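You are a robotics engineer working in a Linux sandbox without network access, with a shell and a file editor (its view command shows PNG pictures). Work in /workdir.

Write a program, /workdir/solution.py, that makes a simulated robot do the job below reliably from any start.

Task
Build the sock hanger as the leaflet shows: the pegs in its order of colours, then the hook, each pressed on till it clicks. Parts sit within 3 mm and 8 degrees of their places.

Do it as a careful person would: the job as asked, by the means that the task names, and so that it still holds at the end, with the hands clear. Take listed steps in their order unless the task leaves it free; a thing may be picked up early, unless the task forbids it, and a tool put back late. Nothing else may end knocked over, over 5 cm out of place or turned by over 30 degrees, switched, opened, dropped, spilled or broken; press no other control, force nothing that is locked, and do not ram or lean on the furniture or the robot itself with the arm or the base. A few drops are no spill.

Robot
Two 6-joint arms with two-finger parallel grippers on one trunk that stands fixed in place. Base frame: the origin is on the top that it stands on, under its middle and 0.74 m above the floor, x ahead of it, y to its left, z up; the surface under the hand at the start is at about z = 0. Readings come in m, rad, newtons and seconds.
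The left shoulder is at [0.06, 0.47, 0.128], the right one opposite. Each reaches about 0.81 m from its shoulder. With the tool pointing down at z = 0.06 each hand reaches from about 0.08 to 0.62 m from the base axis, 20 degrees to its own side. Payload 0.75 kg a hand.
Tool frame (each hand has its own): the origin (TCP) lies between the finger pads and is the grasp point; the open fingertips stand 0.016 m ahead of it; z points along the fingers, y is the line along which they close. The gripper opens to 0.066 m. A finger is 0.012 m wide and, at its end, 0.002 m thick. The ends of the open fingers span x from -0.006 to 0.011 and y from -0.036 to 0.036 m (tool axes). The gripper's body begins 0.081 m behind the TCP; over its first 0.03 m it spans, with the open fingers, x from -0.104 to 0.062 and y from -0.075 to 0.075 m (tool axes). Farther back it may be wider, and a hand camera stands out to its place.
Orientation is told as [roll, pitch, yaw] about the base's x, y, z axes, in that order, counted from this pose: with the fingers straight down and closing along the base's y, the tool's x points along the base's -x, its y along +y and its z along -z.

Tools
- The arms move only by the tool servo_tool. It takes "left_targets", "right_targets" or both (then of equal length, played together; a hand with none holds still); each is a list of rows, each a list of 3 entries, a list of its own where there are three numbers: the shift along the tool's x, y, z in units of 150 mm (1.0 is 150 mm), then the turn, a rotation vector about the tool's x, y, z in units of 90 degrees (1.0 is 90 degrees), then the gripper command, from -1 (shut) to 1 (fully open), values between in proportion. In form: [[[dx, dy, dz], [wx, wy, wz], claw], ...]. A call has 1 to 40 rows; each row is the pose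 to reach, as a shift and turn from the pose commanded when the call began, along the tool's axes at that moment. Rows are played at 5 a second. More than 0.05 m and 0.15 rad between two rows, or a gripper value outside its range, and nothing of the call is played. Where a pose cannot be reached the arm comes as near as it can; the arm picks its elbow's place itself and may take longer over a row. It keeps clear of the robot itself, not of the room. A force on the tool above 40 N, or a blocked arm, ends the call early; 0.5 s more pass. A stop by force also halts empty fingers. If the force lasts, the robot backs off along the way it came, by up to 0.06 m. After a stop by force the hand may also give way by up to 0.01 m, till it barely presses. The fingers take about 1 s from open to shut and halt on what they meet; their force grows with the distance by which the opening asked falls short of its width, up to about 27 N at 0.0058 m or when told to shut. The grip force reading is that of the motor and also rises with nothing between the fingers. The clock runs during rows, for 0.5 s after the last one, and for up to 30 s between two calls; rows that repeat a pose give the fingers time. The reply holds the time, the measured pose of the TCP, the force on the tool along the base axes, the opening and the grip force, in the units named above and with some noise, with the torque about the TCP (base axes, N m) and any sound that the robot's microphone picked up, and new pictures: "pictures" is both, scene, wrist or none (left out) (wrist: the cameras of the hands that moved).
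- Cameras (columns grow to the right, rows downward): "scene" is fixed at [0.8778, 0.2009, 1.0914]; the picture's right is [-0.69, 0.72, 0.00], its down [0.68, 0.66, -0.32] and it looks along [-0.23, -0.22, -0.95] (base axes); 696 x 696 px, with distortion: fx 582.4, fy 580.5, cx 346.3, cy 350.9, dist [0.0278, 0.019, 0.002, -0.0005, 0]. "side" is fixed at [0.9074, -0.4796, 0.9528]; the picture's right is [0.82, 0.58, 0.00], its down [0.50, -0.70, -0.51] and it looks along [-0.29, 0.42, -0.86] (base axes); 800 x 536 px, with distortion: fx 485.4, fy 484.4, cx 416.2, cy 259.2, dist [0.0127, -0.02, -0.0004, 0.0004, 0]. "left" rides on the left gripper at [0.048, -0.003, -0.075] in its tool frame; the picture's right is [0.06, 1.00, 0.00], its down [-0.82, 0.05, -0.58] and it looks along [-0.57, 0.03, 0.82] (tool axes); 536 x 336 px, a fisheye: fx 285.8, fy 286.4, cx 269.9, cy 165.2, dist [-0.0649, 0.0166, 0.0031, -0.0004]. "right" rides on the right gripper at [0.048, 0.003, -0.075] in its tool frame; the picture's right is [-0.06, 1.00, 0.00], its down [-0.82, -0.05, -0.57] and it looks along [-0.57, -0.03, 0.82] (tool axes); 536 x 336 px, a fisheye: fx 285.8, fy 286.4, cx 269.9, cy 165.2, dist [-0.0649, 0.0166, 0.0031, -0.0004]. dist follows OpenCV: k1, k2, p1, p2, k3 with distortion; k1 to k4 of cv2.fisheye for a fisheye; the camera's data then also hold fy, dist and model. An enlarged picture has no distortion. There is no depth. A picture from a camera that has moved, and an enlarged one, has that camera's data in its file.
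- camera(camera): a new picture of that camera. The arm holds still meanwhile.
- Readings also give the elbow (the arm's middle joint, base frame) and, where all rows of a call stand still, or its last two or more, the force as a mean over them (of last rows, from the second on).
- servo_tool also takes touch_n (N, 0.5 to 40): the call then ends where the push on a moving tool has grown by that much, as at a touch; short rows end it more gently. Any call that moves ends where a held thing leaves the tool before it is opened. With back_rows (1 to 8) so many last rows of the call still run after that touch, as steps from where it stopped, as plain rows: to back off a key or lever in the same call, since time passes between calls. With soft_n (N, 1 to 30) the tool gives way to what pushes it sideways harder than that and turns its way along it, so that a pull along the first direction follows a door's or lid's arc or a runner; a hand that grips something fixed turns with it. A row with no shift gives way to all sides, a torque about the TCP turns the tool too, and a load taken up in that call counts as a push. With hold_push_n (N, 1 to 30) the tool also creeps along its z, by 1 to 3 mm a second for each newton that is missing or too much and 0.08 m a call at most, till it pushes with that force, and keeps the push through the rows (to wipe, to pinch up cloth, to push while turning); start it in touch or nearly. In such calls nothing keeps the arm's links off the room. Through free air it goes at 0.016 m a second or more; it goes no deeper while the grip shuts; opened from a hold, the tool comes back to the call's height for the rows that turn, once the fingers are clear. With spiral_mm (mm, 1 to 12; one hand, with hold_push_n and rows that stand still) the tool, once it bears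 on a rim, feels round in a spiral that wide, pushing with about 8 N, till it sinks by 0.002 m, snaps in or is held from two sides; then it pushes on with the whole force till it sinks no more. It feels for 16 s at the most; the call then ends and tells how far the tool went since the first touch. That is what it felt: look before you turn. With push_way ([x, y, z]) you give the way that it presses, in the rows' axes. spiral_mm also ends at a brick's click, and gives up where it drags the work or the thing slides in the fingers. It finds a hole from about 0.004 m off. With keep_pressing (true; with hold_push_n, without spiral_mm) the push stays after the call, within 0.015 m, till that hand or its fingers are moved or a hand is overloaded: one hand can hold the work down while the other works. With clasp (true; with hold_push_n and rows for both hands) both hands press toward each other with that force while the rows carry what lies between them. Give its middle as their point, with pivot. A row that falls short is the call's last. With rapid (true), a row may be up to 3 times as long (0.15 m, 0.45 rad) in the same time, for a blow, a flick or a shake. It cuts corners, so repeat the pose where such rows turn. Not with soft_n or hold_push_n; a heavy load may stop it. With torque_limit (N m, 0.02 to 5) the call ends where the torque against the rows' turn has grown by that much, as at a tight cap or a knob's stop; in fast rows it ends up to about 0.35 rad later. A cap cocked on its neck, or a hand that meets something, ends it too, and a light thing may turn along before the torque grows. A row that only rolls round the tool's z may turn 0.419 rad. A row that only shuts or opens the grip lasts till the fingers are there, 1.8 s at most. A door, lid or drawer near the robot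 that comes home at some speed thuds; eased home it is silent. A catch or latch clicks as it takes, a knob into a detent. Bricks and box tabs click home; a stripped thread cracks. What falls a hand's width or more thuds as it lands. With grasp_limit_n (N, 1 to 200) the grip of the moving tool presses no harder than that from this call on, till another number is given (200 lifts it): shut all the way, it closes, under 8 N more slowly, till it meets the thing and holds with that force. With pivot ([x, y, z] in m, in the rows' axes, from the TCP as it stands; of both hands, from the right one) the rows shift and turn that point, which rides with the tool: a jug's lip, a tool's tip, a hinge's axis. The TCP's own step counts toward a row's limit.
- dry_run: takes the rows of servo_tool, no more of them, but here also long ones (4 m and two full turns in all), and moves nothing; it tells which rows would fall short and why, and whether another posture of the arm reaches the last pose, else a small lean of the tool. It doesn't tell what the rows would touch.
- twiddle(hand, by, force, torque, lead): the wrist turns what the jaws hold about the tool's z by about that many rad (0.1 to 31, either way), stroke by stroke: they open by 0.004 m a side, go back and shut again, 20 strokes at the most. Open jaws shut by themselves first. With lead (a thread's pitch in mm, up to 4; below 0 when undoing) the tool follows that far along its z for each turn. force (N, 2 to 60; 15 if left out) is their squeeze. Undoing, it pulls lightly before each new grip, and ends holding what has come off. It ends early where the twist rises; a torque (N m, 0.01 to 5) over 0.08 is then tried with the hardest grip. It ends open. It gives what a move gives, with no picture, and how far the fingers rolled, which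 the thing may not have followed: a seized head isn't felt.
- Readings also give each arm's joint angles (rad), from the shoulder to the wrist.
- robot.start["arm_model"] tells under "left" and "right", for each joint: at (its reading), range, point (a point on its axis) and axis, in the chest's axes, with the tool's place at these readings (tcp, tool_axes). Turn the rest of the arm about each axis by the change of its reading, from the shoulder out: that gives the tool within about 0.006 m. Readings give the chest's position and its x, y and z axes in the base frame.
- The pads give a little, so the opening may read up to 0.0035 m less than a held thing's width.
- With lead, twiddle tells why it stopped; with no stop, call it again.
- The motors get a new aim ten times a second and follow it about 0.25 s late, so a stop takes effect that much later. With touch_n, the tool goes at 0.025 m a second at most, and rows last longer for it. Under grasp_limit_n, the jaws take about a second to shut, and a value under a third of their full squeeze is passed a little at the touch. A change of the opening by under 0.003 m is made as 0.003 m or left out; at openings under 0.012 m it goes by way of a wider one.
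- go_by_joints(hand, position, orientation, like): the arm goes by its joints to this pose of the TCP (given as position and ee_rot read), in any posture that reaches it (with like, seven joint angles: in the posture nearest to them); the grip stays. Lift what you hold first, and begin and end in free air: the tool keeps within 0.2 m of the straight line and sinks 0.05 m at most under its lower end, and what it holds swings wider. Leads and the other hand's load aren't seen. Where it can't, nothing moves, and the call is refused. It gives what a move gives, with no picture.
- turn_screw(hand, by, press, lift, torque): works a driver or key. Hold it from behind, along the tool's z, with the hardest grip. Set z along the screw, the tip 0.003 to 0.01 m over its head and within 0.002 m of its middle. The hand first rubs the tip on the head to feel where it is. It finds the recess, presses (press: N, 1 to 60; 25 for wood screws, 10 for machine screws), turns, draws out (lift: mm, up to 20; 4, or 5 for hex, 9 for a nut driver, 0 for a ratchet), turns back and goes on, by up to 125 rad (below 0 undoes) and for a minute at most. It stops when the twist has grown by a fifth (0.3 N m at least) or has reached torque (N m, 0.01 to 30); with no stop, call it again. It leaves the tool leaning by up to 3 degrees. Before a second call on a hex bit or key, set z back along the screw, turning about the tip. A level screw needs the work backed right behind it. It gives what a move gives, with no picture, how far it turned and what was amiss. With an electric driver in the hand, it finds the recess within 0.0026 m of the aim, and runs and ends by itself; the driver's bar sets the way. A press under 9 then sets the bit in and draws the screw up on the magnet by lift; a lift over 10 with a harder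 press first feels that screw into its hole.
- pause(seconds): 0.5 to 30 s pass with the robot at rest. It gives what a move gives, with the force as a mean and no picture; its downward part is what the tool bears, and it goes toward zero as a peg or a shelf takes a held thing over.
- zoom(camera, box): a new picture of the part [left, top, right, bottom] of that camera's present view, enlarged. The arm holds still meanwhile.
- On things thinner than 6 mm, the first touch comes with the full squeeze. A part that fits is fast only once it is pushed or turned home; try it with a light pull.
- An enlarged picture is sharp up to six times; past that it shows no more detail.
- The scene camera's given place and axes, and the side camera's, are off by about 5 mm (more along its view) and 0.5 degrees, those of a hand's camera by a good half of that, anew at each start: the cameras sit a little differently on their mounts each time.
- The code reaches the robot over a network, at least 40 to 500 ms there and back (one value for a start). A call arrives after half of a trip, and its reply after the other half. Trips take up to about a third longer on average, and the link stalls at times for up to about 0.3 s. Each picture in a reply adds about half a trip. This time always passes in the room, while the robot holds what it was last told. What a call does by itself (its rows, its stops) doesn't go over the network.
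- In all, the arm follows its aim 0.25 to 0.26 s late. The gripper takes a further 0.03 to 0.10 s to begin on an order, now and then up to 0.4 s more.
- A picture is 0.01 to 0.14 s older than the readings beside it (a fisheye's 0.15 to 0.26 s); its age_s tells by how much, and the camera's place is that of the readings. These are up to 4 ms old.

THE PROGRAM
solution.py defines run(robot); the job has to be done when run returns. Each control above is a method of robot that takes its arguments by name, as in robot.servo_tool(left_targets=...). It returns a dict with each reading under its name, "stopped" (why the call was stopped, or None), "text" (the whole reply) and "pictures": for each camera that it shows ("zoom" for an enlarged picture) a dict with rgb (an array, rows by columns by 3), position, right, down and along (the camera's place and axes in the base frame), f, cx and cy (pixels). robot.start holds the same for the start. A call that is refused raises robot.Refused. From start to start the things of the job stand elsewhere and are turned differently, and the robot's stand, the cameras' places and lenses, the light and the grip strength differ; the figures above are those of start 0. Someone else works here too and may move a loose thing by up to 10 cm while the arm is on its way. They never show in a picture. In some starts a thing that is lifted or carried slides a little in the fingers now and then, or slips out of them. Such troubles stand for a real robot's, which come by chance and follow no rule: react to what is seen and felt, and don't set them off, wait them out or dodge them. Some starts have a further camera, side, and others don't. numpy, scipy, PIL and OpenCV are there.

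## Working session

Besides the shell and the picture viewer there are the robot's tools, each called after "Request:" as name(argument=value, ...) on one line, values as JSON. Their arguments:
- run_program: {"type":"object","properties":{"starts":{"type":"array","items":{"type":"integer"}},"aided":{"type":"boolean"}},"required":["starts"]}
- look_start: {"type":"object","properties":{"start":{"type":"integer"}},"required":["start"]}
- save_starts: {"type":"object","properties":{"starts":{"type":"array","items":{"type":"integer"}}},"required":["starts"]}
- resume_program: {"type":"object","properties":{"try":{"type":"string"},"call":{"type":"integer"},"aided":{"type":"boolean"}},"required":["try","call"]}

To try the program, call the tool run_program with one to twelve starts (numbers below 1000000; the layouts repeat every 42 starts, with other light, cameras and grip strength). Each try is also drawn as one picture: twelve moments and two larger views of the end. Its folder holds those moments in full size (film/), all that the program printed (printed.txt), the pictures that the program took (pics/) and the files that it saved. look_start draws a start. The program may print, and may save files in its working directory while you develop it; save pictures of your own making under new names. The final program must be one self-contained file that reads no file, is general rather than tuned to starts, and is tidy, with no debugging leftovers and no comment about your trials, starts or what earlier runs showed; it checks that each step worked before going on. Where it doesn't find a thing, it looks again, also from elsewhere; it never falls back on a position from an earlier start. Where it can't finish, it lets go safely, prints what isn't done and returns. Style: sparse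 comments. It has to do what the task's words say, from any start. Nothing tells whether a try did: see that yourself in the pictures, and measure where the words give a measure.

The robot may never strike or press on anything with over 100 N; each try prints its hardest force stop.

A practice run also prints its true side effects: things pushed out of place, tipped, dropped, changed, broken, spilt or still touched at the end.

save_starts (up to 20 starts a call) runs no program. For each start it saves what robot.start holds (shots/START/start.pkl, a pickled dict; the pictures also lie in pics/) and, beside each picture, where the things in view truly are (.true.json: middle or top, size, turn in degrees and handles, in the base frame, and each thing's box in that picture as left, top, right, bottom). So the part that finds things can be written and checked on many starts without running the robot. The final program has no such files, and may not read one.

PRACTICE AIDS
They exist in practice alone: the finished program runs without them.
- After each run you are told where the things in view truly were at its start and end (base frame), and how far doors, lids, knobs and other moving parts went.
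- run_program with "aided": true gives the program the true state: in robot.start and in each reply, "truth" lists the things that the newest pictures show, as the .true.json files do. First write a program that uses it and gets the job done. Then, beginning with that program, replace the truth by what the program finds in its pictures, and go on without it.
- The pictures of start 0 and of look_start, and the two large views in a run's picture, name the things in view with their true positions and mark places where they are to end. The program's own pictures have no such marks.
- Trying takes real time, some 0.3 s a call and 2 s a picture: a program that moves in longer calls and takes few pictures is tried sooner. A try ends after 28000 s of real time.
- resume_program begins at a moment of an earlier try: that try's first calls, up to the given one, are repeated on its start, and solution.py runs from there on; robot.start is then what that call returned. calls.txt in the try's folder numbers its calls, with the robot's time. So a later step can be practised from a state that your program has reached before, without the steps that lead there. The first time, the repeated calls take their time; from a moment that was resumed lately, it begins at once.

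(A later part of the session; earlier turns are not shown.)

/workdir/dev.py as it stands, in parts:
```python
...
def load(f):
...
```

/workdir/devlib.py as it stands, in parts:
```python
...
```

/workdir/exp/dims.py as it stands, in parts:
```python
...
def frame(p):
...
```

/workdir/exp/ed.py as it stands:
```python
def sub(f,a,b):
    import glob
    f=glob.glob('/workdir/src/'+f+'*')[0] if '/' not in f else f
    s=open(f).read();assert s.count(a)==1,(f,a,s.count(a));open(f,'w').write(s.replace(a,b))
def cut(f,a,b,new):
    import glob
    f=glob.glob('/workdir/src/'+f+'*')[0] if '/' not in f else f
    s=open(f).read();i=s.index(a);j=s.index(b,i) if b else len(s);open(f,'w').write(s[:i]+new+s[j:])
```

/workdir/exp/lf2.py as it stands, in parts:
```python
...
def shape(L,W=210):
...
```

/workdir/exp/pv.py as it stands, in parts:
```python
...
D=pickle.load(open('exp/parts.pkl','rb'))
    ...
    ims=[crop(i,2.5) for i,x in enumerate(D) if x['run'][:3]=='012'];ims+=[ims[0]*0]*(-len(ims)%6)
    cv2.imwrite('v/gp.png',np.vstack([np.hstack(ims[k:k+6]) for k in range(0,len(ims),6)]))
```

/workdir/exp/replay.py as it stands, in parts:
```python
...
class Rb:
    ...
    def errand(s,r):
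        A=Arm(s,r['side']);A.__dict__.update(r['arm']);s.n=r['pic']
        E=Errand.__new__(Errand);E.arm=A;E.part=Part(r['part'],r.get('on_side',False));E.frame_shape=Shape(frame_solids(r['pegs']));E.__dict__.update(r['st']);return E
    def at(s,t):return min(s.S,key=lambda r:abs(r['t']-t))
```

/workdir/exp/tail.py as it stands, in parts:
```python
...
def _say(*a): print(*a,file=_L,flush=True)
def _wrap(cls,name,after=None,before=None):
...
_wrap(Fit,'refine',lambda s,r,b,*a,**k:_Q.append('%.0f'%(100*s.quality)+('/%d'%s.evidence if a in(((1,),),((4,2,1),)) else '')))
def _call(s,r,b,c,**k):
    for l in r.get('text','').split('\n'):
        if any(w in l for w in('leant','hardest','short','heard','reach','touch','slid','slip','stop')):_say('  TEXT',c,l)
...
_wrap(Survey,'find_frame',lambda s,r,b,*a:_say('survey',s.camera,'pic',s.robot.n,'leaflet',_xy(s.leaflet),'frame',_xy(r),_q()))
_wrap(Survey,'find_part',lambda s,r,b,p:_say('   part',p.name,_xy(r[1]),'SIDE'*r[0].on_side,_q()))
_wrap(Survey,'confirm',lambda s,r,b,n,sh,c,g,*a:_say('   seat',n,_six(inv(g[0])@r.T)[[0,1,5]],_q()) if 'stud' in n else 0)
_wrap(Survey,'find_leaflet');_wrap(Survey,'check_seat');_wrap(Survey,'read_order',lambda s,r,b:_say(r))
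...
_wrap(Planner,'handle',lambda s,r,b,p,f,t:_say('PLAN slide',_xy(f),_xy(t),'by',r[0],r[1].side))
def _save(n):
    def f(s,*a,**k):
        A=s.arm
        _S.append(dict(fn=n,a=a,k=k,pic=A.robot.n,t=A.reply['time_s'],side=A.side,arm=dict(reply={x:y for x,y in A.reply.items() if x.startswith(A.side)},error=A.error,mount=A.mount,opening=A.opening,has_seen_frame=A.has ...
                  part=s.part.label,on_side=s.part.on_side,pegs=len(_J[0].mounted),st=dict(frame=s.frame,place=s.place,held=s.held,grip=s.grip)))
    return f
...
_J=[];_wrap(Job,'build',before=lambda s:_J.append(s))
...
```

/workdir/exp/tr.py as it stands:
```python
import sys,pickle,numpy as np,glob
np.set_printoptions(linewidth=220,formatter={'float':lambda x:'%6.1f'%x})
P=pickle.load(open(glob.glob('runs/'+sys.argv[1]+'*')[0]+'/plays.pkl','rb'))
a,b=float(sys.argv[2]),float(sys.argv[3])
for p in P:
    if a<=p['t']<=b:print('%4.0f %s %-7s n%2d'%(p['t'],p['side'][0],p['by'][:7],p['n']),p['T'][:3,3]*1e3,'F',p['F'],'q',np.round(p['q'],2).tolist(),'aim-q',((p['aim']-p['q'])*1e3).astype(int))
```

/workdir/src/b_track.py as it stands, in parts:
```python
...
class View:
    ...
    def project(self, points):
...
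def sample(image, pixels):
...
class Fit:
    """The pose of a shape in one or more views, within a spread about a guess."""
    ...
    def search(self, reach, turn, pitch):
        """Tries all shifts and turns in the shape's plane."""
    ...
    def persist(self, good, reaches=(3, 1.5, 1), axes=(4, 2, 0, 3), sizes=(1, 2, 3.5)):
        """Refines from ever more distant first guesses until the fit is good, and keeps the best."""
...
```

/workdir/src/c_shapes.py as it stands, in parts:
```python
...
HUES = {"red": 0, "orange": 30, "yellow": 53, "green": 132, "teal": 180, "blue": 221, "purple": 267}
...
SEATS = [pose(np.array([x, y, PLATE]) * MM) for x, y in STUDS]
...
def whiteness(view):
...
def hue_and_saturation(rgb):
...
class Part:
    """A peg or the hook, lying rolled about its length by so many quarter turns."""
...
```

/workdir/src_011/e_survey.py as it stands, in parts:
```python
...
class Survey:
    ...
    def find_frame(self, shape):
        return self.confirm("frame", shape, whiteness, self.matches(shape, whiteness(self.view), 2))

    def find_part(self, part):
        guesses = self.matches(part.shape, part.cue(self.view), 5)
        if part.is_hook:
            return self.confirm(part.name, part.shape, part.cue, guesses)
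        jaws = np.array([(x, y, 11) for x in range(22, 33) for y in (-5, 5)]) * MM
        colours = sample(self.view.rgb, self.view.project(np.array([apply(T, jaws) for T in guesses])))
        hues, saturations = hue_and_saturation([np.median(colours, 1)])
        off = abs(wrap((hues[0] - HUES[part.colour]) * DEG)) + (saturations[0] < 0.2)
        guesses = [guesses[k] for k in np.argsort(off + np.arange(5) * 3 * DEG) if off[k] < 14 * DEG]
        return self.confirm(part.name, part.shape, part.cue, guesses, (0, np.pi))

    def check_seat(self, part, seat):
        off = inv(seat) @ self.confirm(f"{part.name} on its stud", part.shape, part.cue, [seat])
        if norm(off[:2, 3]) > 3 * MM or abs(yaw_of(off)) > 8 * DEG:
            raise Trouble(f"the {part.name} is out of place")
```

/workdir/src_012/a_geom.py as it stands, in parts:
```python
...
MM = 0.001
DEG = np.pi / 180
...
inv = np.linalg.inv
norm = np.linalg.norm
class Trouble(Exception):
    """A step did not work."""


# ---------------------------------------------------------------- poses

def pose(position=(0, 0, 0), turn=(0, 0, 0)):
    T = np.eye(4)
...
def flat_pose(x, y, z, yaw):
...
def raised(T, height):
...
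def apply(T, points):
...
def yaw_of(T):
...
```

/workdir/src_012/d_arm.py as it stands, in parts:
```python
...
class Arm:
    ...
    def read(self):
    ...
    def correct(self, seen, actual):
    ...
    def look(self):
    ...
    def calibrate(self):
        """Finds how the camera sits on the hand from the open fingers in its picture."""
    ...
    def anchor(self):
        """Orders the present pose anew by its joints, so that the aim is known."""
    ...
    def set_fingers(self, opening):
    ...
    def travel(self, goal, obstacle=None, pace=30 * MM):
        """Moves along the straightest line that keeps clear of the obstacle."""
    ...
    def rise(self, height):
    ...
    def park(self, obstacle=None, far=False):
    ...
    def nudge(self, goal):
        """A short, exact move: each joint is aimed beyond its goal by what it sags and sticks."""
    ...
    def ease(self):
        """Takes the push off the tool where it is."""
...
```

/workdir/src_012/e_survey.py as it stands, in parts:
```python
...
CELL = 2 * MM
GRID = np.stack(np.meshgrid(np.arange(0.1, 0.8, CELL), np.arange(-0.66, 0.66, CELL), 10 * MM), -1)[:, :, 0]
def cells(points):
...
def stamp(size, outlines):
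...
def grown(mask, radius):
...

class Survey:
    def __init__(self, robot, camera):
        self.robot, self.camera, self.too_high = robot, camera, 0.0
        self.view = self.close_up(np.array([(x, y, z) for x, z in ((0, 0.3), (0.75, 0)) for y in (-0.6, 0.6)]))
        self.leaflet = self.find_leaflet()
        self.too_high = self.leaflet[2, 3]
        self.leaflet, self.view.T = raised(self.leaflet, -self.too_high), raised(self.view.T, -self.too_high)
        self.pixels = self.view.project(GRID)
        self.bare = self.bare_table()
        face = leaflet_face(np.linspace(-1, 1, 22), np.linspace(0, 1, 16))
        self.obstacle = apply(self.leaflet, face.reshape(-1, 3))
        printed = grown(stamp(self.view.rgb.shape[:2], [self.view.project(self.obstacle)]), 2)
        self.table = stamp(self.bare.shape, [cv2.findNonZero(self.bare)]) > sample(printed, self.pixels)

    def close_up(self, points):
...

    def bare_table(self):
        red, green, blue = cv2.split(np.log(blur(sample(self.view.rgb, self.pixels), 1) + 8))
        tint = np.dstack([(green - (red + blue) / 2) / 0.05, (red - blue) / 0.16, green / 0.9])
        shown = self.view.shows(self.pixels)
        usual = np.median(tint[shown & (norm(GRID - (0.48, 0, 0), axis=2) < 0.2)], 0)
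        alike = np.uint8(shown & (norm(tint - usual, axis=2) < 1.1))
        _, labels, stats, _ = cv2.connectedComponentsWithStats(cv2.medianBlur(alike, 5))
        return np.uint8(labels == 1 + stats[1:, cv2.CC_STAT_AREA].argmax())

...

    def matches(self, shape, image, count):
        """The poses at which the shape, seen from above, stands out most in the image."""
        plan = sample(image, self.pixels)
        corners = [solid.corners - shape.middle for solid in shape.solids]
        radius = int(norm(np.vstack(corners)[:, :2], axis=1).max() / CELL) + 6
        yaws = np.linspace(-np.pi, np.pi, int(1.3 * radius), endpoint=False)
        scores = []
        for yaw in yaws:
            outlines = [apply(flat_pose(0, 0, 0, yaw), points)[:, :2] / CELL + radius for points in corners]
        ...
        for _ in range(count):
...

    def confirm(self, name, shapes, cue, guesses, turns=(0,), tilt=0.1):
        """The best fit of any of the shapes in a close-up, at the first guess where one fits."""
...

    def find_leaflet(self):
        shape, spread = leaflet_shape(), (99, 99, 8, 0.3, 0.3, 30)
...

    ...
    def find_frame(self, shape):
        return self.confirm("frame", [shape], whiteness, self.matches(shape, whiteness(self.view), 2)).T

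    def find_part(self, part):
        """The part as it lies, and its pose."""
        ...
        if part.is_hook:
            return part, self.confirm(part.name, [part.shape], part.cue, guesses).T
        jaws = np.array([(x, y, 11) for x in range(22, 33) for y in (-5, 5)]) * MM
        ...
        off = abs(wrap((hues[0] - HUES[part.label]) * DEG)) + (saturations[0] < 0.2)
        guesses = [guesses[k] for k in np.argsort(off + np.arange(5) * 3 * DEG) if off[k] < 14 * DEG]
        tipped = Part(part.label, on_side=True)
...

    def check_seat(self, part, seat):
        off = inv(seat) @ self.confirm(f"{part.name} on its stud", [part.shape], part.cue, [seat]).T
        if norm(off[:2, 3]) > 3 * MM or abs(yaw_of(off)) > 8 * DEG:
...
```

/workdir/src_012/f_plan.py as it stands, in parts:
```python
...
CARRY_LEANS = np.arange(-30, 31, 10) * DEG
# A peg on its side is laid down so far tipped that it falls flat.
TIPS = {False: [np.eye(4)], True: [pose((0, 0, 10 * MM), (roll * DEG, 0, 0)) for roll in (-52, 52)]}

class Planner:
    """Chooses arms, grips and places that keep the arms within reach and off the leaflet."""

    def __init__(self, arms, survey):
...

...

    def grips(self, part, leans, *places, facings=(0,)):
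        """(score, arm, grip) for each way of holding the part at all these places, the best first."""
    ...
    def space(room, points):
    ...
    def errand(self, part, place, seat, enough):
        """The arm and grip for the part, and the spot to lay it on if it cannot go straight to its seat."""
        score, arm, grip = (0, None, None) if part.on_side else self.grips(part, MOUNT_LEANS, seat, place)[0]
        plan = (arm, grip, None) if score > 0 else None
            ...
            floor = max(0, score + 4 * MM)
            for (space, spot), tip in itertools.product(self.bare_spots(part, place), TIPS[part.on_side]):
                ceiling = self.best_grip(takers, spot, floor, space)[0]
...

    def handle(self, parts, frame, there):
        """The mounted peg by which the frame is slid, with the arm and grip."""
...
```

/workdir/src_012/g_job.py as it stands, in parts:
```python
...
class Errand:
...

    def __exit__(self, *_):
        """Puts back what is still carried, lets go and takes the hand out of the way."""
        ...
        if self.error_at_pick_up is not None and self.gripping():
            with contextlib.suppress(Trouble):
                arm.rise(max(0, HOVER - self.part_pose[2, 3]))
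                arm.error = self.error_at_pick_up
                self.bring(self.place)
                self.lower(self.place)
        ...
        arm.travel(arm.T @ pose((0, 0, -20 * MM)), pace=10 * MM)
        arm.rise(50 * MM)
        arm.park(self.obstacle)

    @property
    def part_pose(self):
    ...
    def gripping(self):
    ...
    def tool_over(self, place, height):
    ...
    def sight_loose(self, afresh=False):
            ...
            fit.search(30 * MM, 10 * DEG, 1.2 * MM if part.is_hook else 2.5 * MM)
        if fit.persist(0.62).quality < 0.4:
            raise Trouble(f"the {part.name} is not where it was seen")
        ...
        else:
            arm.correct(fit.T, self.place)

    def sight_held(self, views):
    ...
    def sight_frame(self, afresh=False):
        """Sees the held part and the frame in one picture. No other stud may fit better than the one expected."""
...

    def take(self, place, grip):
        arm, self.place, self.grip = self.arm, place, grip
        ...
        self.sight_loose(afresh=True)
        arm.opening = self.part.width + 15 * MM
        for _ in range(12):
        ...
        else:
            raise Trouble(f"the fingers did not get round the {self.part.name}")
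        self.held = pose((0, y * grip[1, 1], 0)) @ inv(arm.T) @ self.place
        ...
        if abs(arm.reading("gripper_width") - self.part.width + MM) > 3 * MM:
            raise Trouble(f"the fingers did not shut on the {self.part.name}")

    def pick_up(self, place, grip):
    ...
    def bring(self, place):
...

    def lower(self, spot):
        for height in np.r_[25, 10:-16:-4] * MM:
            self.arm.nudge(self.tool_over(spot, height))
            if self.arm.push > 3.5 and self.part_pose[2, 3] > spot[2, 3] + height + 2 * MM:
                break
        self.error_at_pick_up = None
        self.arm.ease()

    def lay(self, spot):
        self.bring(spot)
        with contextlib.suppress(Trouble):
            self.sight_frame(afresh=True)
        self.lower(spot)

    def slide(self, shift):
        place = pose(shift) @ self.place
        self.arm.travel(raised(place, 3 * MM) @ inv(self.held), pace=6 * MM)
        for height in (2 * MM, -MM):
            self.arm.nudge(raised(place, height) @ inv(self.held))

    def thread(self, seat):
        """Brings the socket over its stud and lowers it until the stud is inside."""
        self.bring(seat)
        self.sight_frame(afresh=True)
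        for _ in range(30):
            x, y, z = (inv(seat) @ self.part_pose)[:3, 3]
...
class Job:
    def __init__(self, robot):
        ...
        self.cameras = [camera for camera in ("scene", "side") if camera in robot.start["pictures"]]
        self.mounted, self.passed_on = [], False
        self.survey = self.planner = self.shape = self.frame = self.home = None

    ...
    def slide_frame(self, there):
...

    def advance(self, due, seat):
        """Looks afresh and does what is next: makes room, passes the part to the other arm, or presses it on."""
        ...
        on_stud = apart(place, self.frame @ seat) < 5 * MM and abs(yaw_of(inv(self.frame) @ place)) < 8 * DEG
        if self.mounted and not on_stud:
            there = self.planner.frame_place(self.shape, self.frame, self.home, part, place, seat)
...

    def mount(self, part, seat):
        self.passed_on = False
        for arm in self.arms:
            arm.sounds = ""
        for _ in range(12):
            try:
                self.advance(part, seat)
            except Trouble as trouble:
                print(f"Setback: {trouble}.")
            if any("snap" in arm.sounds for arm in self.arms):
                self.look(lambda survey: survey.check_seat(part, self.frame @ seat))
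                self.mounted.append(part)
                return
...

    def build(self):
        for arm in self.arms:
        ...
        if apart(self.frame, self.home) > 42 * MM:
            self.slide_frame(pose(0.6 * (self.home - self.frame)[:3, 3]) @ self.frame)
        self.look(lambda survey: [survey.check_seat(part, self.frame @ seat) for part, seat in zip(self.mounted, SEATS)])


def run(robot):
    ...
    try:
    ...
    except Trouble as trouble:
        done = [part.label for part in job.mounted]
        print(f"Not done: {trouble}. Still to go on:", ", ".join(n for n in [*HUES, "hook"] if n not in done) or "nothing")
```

```bash
cd /workdir
cat > /tmp/a.py <<'E'
from replay import *
for d in sorted(glob.glob('runs/01[123]*')):
    try:S,_=pickle.load(open(d+'/sights.pkl','rb'))
    except Exception:continue
    o=d[5:]
    for side in('right','left'):
        s=[r for r in S if r['side']==side]
        if len(s)>6:
            e=np.array([np.array(r['arm']['error']).reshape(2,3)[0] for r in s[1:]])*1e3
            o+='  %s first %s med %s max %.0f'%(side[0],e[0].round(),np.median(e,0).round(),norm(e[:,:2],axis=1).max())
    print(o)
E
./py /tmp/a.py; ./py exp/tr.py 013_start100 250 285 | cut -c1-170; ./py exp/pic.py 013_start100 236 300 zoom
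```

```text
011_start46  r first [ 2. -2. -5.] med [ 3. -3. -3.] max 5  l first [ 6. -1. -7.] med [ 9. -2. -1.] max 11
011_start48  r first [ 5.  0. -5.] med [ 6.  0. -2.] max 7  l first [ 0.  8. -6.] med [ 2.  8. -4.] max 9
011_start60  r first [ 1.  9. -5.] med [ 4. 10. -3.] max 12  l first [-6.  9. -5.] med [-6.  8. -3.] max 12
011_start61  r first [ 1. -2. -5.] med [ 1. -3. -4.] max 6  l first [-8. -5.  4.] med [-1. -7.  6.] max 13
011_start71  r first [-3. -0. -5.] med [-3. -0. -1.] max 4  l first [-8.  1. -5.] med [-5.  2. -4.] max 9
011_start80  r first [-4. -6. -4.] med [-5. -3. -1.] max 8  l first [ 3. -9. -5.] med [  9. -10.  -2.] max 15
012_start10  r first [-2.  5. -5.] med [ 1.  4. -1.] max 15  l first [-4.  6. -5.] med [-5.  5. -6.] max 10
012_start13  r first [ 3.  4. -5.] med [ 3.  2. -1.] max 7
012_start2  r first [-10.  -2.  -4.] med [-11.  -5.  -5.] max 12
012_start48  r first [0. 0. 0.] med [ 6. -0. -3.] max 6  l first [-0.  9. -6.] med [-0.  8. -4.] max 9
012_start60  r first [ 1.  9. -5.] med [ 2.  9. -3.] max 11  l first [-5.  9. -5.] med [-8.  7. -4.] max 13
012_start71  r first [-3. -0. -5.] med [-3.  0. -1.] max 4
013_start100  r first [ 6. -4. -6.] med [ 5. -9. -4.] max 12  l first [ 4.  3. -5.] med [ 5.  4. -2.] max 7
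013_start102  r first [ 8.  1. -5.] med [ 8.  0. -3.] max 12  l first [14.  7. -7.] med [ 0. 12. -3.] max 15
013_start122  r first [10. -1. -5.] med [ 9. -4. -2.] max 12  l first [ 8.  7. -7.] med [ 9.  4. -2.] max 11
013_start85  r first [  3. -11.  -4.] med [-4. -9. -2.] max 14  l first [  7. -11.  -3.] med [13. -4. -2.] max 16
013_start87  r first [ 2. -2. -5.] med [ 0. -5. -4.] max 7  l first [ 4.  1. -5.] med [ 6. -2. -1.] max 8
013_start88  r first [ 5. -6. -5.] med [ 5. -7. -3.] max 9  l first [ 3. -2. -7.] med [11. -4.  1.] max 14
013_start89  r first [ 0. -3. -5.] med [-1. -5. -4.] max 9  l first [ 2. -0. -4.] med [ 6. -2. -1.] max 8
013_start91  r first [13. 14. -3.] med [14. 17. -3.] max 25  l first [-8. 11. -7.] med [-8.  6. -1.] max 14
013_start93  r first [-3. -4. -5.] med [-1. -2. -1.] max 5  l first [ 1. -4. -5.] med [-0.  2. -3.] max 7
013_start96  r first [ 9. -1. -4.] med [10. -4. -0.] max 13  l first [16.  2. -5.] med [11.  8. -1.] max 16
013_start98  r first [ 7.  0. -6.] med [ 7. -2. -2.] max 8  l first [ 4.  6. -6.] med [ 2.  9. -3.] max 10
013_start99  r first [ 1. -7. -6.] med [ -3. -11.  -5.] max 14  l first [ 37. -27.  -5.] med [ 7. -0. -2.] max 46
 251 r nudge   n 1 [ 557.0 -403.1   23.3] F [   2.2   -0.3   -2.3] q [0.07, 0.38, 1.86, 0.5, 0.46, -0.94] aim-q [  0 -32  -3  10  -5  -4]
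 253 r set_fin n 1 [ 557.0 -403.2   23.8] F [   3.4   -0.5    0.8] q [0.07, 0.38, 1.86, 0.51, 0.46, -0.94] aim-q [  0 -31  -3   7  -5  -3]
 255 r travel  n 5 [ 553.5 -402.9   78.5] F [  -0.1   -0.5   -2.9] q [0.07, 0.28, 1.79, 0.38, 0.63, -0.79] aim-q [  0 -30 -17  -3  -1   7]
 260 r travel  n17 [ 485.2    6.8   93.7] F [  -3.7   -5.8   -1.5] q [0.93, 0.74, 0.96, -0.3, 0.99, 0.64] aim-q [  0  -1 -34  -4   7   3]
 263 r travel  n 1 [ 484.8    6.0   92.6] F [   1.8    3.2   -0.1] q [0.93, 0.74, 0.96, -0.3, 0.99, 0.64] aim-q [  0 -21 -10   1  -1  -4]
 268 r travel  n19 [ 559.2 -400.2   94.8] F [  -0.2    0.5    0.8] q [0.08, 0.26, 1.78, 0.37, 0.62, -0.77] aim-q [ -6  -8  -2  11   1 -17]
 271 r nudge   n 8 [ 554.1 -403.3   51.3] F [  -1.6    1.1    2.7] q [0.07, 0.32, 1.84, 0.42, 0.52, -0.84] aim-q [-3 -1 -6 -2 -1  3]
 272 r nudge   n 3 [ 558.6 -403.0   39.3] F [  -1.7   -0.5    5.8] q [0.07, 0.35, 1.84, 0.45, 0.48, -0.88] aim-q [ 1  1  1  6 -8 -9]
 274 r ease    n 3 [ 558.7 -402.6   39.1] F [   2.6    0.3   -0.3] q [0.07, 0.35, 1.85, 0.46, 0.48, -0.88] aim-q [  0 -14 -11  -5   3   4]
 275 r set_fin n 1 [ 557.4 -403.6   38.3] F [  -0.1   -0.3   -0.3] q [0.07, 0.35, 1.85, 0.44, 0.48, -0.87] aim-q [  0 -14 -11  11  -3  -6]
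 277 r travel  n 2 [ 548.6 -405.2   51.5] F [   3.2   -0.1   -1.0] q [0.07, 0.3, 1.86, 0.42, 0.52, -0.86] aim-q [ -2 -27  -3  -4  -1   9]
 279 r travel  n 4 [ 545.5 -405.5   92.5] F [   0.6    0.4   -1.7] q [0.07, 0.24, 1.8, 0.34, 0.66, -0.76] aim-q [  0 -29 -18   2   0  -1]
 282 r travel  n11 [ 369.9 -598.4  155.0] F [   0.2   -0.1   -2.1] q [-0.37, -0.06, 1.88, 0.0, 1.33, -0.48] aim-q [ -2 -21 -16   0   3  -2]
(205, 237.3, 'runs/013_start100/pics/235_zoom.png') 17
```

View /workdir/v/p.png

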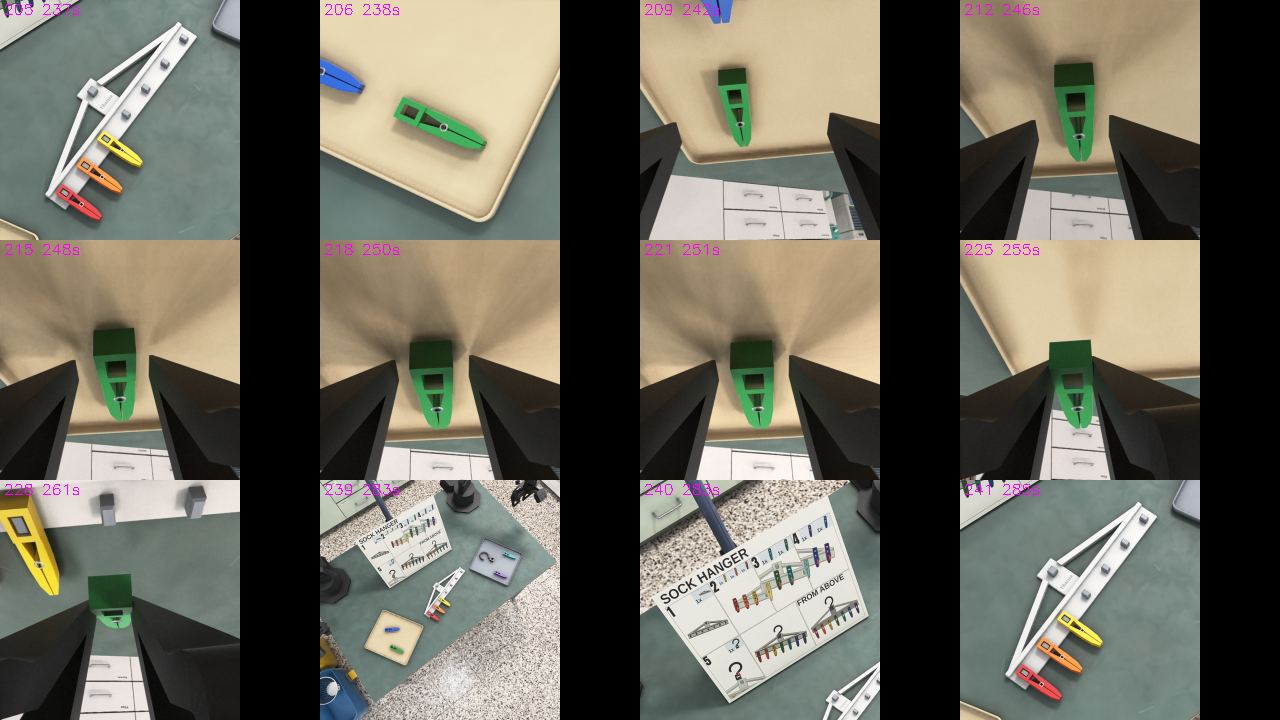

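```bash
cd /workdir; cat > /tmp/e.py <<'E'
from ed import sub,cut
sub('a','''    """A step did not work."""
''','''    """A step did not work."""


class HemmedIn(Trouble):
    """Something beside a part kept the fingers from it."""
''')
sub('e','self.bare = self.bare_table()','self.bare = self.ground(norm(GRID - (0.48, 0, 0), axis=2) < 0.2)')
sub('e','''    def bare_table(self):
''','''    def ground(self, within):
        """The stretch of surface that looks like most of what lies within the mask."""
''')
sub('e','tint[shown & (norm(GRID - (0.48, 0, 0), axis=2) < 0.2)]','tint[shown & within]')
cut('e','        _, labels, stats, _ =','    def matches','''        labels = cv2.connectedComponents(cv2.medianBlur(alike, 5))[1]
        return np.uint8(labels == 1 + np.bincount(labels[within], minlength=2)[1:].argmax())

    def room(self, thing, on_table=True):
        """How far each cell of the table, or of what the thing lies on, is from any other thing."""
        own = grown(stamp(self.bare.shape, [cells(thing)]), 4)
        free = own | (self.bare if on_table else self.ground(grown(own, 2) > own))
        return cv2.distanceTransform(cv2.medianBlur(free, 7), cv2.DIST_L2, 5) * CELL

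''')
cut('e','    def confirm','    def find_leaflet','''    def confirm(self, name, shape, cue, guesses):
        """The shape's pose at the first guess where it fits a close-up."""
        for guess in guesses:
            fit = lying_fit(shape, guess, self.close_up(apply(guess, shape.corners)), cue)
            if fit.quality > 0.38:
                return fit.T
        raise Trouble(f"the {self.camera} camera does not show the {name}")

''')
sub('e','''class Survey:
''','''def lying_fit(shape, guess, view, cue):
    fit = Fit(shape, guess, [view], cue, (8, 8, 0.1, 0.1, 0.1, 8), pivot=pose(shape.middle))
    return fit.search(8 * MM, 8 * DEG, MM).persist(0.62, (2, 1), axes=(1, 5, 0), sizes=(1,))


def shows_spring(view, peg):
    """The spring's ring stands out over the jaws on a peg's top face only."""
    ring, jaws = (apply(peg, np.array([[(x + k, y, 12.2) for k in (-1, 0, 1) for y in (-3, -2.3, 2.3, 3)]]) * MM)
                  for x in (29, 38))
    ring, jaws = (hue_and_saturation(sample(view.rgb, view.project(points)))[1] for points in (ring, jaws))
    return np.percentile(ring, 25) < 0.85 * jaws.mean()


class Survey:
''')
sub('e','self.confirm("frame", [shape], whiteness, self.matches(shape, whiteness(self.view), 2)).T','self.confirm("frame", shape, whiteness, self.matches(shape, whiteness(self.view), 2))')
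sub('e','self.confirm(part.name, [part.shape], part.cue, guesses).T','self.confirm(part.name, part.shape, part.cue, guesses)')
cut('e','        guesses = [guesses[k]','    def check_seat','''        lies = [Part(part.label, roll) for roll in (0, 1, -1)]
        for guess in (guesses[k] for k in np.argsort(off + np.arange(5) * 3 * DEG) if off[k] < 14 * DEG):
            view = self.close_up(apply(guess, part.shape.corners))
            fits = [(lie, lying_fit(lie.shape, T, view, part.cue))
                    for lie in lies for T in (guess, guess @ flat_pose(*2 * part.shape.middle, np.pi))]
            lie, fit = max(fits, key=lambda pair: pair[1].quality * (0.7 if pair[0].roll else 1))
            if fit.quality > 0.38:
                return lie if lie.roll or shows_spring(view, fit.T) else Part(part.label, 2), fit.T
        raise Trouble(f"the {self.camera} camera does not show the {part.name}")

''')
sub('e','[part.shape], part.cue, [seat]).T','part.shape, part.cue, [seat])')
cut('f','# A peg on its side','\n\nclass Planner','''# By a peg's roll: how it is tipped when laid down, so that it falls over by a quarter turn.
TIPS = {roll: [pose((0, 0, height * MM), (angle * DEG, 0, 0)) for angle in angles]
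        for roll, height, angles in ((0, 0, [0]), (1, 5, [-54]), (-1, 5, [54]), (2, 7.5, [-63, 63]))}
''')
sub('f','if part.on_side else','if part.roll else')
sub('f','TIPS[part.on_side]','TIPS[part.roll]')
sub('f','''    def handle(self''','''    def way_out(self, part, place):
        """The arm, a grip by the top edge, and the shift that brings the part away from what is beside it."""
        room = self.survey.room(apply(place, part.shape.corners), on_table=False)
        shifts = [25 * MM * np.array([np.cos(a), np.sin(a), 0]) for a in np.arange(0, 360, 20) * DEG]
        shift = max(shifts, key=lambda shift: self.space(room, apply(place, part.shape.corners) + shift)
                    + self.space(room, place[None, :3, 3] + shift))
        score, arm, grip = self.grips(part, CARRY_LEANS, place, pose(shift) @ place, facings=(0, np.pi))[0]
        if score < 0:
            raise Trouble(f"the {part.name} is out of reach")
        return arm, raised(grip, 6 * MM), shift

    def handle(self''')
sub('g','def __exit__(self, *_):','def __exit__(self, trouble, *_):')
sub('g','''        arm.rise(50 * MM)
''','''        arm.rise(50 * MM)
        if trouble:
            arm.error, arm.has_seen_frame = np.zeros((2, 3)), False
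''')
sub('g','if fit.persist(0.62).quality < 0.4:','if fit.persist(0.62).quality < 0.4:')
sub('g','''            arm.correct(fit.T, self.place)
''','''            arm.correct(fit.T, self.place)
''')
sub('g','def take(self, place, grip):','def take(self, place, grip, leeway=15 * MM):')
sub('g','self.part.width + 15 * MM','self.part.width + leeway')
sub('g','Trouble(f"the fingers did not get','HemmedIn(f"the fingers did not get')
sub('g','Trouble(f"the fingers did not shut','HemmedIn(f"the fingers did not shut')
cut('g','    def lower(self','    def slide(self','''    def lower(self, spot):
        for height in np.r_[25, 10:-16:-4] * MM:
            before = self.part_pose[2, 3]
            self.arm.nudge(self.tool_over(spot, height))
            if self.arm.push > 3.5 and self.part_pose[2, 3] > max(spot[2, 3] + height + 2 * MM, before - 3 * MM):
                break
        self.error_at_pick_up = None
        self.arm.ease()

    def lay(self, spot):
        arm = self.arm
        self.bring(spot)
        with contextlib.suppress(Trouble):
            self.sight_frame(afresh=True)
            arm.has_seen_frame = True
        if not self.gripping():
            raise Trouble(f"the {self.part.name} has left the fingers")
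        if not arm.has_seen_frame and norm(arm.error[0]) > 24 * MM:
            raise Trouble(f"the {self.part.name} was not where it was seen")
        self.lower(spot)
        if self.part.roll:
            arm.set_fingers(self.part.width + 13 * MM)
            arm.travel(pose(-20 * MM * arm.T[:3, 2] * (1, 1, 0)) @ arm.T, pace=5 * MM)

''')
sub('g','self.mounted, self.passed_on = [], False','self.mounted, self.passed_on, self.hemmed_in = [], False, False')
cut('g','    def advance(self','        if self.mounted and not on_stud','''    def free(self, part, place):
        arm, grip, shift = self.planner.way_out(part, place)
        with self.errand(arm, part) as errand:
            errand.take(place, grip, leeway=9 * MM)
            errand.slide(shift)

    def advance(self, due, seat, hemmed_in):
        """Looks afresh and does what is next: makes room, passes the part on or rights it, or presses it on."""
        part, place = self.look(lambda survey: survey.find_part(due))
        off = inv(self.frame @ seat) @ place
        on_stud = norm(off[:2, 3]) < 5 * MM and abs(yaw_of(off)) < 8 * DEG
        if hemmed_in and not on_stud:
            return self.free(part, place)
''')
sub('g','self.mounted, self.passed_on, self.hemmed_in = [], False, False','self.mounted, self.passed_on = [], False')
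cut('g','    def mount(self','            if any("snap"','''    def mount(self, part, seat):
        self.passed_on = hemmed_in = False
        for arm in self.arms:
            arm.sounds = ""
        for _ in range(20):
            try:
                self.advance(part, seat, hemmed_in)
                hemmed_in = False
            except Trouble as trouble:
                hemmed_in = isinstance(trouble, HemmedIn) and not hemmed_in
                print(f"Setback: {trouble}.")
''')
cut('g','            self.slide_frame(pose(0.6','\n\ndef run','''            with contextlib.suppress(Trouble):
                self.slide_frame(pose(0.6 * (self.home - self.frame)[:3, 3]) @ self.frame)
        self.look(self.check)
''')
sub('g','''    def build(self):''','''    def check(self, survey):
        for part, seat in zip(self.mounted, SEATS):
            survey.check_seat(part, self.frame @ seat)

    def build(self):''')
cut('g','        done = [part.label',None,'''        done = [part.label for part in job.mounted]
        missing = [label for label in [*HUES, "hook"] if label not in done]
        print(f"Not done: {trouble}. Still to go on: {', '.join(missing) or 'nothing'}.")
''')
T='/workdir/exp/tail.py'
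sub(T,"'SIDE'*r[0].on_side","'ROLL%d'%r[0].roll*bool(r[0].roll)")
sub(T,"inv(g[0])@r.T","inv(g[0])@r")
sub(T,"on_side=s.part.on_side","roll=s.part.roll")
sub(T,"def _save(n):","_wrap(Planner,'way_out',lambda s,r,b,p,pl:_say('PLAN free',r[0].side,'lean %.0f'%(np.arcsin(r[1][0,2])/DEG),r[2]*1e3,'m99'))\ndef _save(n):")
sub(T,"def _call(s,r,b,c,**k):","def _pe(s,r,b,*a,**k):\n    n=len(_Q)-b;del _Q[b:];_Q.append('%.0f'%(100*s.quality)+('x%d'%n)*(n>1))\n_wrap(Fit,'persist',_pe,lambda s,*a,**k:len(_Q))\ndef _call(s,r,b,c,**k):")
sub('/workdir/exp/replay.py',"r.get('on_side',False)","r.get('roll',0)")
sub('/workdir/exp/drop.py',"s.part.on_side","s.part.roll")
E
./py /tmp/e.py && ./mk
cat > exp/roll.py <<'E'

# ---- practice only: roll a peg over on purpose, then let the program right it; then lay one by a rim
def _roll_build(s):
    for arm in s.arms:
        arm.anchor();arm.park();arm.calibrate()
    _J.append(s);seq=[]
    sign=1 if int(s.arms[0].read[0,3]*1e4)%2 else -1
    real=dict(TIPS)
    for _ in range(9):
        try:
            part,place=s.look(lambda v:v.find_part(Part('red')))
            seq.append(part.roll)
            if 2 in seq and part.roll==0:break
            TIPS.update(real)
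            if 2 not in seq:
                if part.roll==0:part=Part('red');part.roll=2;part.tip_height=6*MM
                else:TIPS[part.roll]=real[-part.roll]
            arm,grip,spot=s.planner.errand(part,place,s.frame@SEATS[0],4*MM)
            with s.errand(arm,part) as e:
                e.pick_up(place,grip);e.lay(spot)
        except Trouble as t:print('Setback',t)
    TIPS.update(real);print('rolls',seq)
    s.mount(Part('red'),SEATS[0])
    part,place=s.look(lambda v:v.find_part(Part('green')))
    _,arm,grip=s.planner.grips(part,CARRY_LEANS,place)[0]
    d=np.random.default_rng(int(place[0,3]*1e6)).uniform(RIM-10,RIM-1)
    with s.errand(arm,part) as e:
        e.pick_up(place,grip);spot=e.place@pose((0,-d*MM,0));e.bring(spot);e.lower(spot)
    print('gap %.0f'%(RIM-d))
    s.mount(Part('green'),SEATS[1])
Job.build=_roll_build
E
cat > /tmp/a.py <<'E'
from pv import *
i=[i for i,x in enumerate(D) if x['lab']=='green' and x['run']=='013_start100'][0];x=D[i];v=view(x);k=5
g=np.stack(np.meshgrid(np.arange(-30,100,1/k),np.arange(20,-80,-1/k),11.),-1)[:,:,0]*MM
im=np.ascontiguousarray(sample(v.rgb,v.project(apply(x['T'],g)))[...,::-1].astype(np.uint8))
for y in range(0,-80,-10):cv2.line(im,(0,(20-y)*k),(30,(20-y)*k),(255,0,255));cv2.putText(im,str(y),(32,(20-y)*k),0,.4,(255,0,255))
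cv2.imwrite('v/gp.png',im)
E
./py /tmp/a.py
```

```text
(no output)
```

View /workdir/v/gp.png

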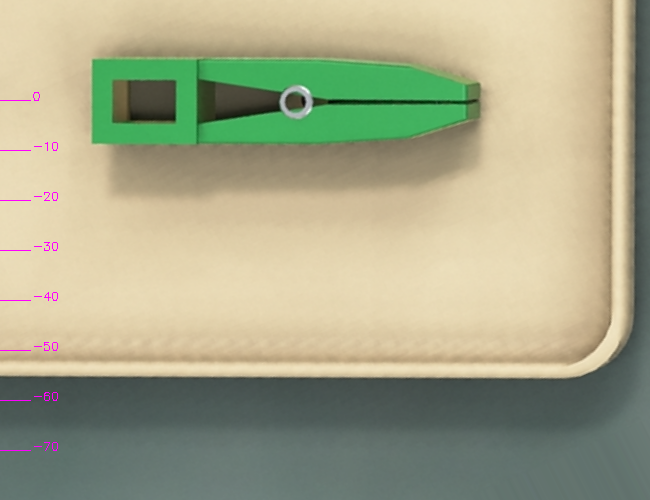

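```bash
cd /workdir; sed -i 's/uniform(RIM-10,RIM-1)/uniform(RIM-10,RIM-3)/; s/e.bring(spot);e.lower(spot)$/e.bring(spot);e.lower(spot);arm.set_fingers(.0205);arm.rise(.03)/; s/^def _roll_build/RIM=44\ndef _roll_build/' exp/roll.py; ./mk; cat exp/roll.py >> solution.py; python3 -m py_compile solution.py
```

```text
(no output)
```

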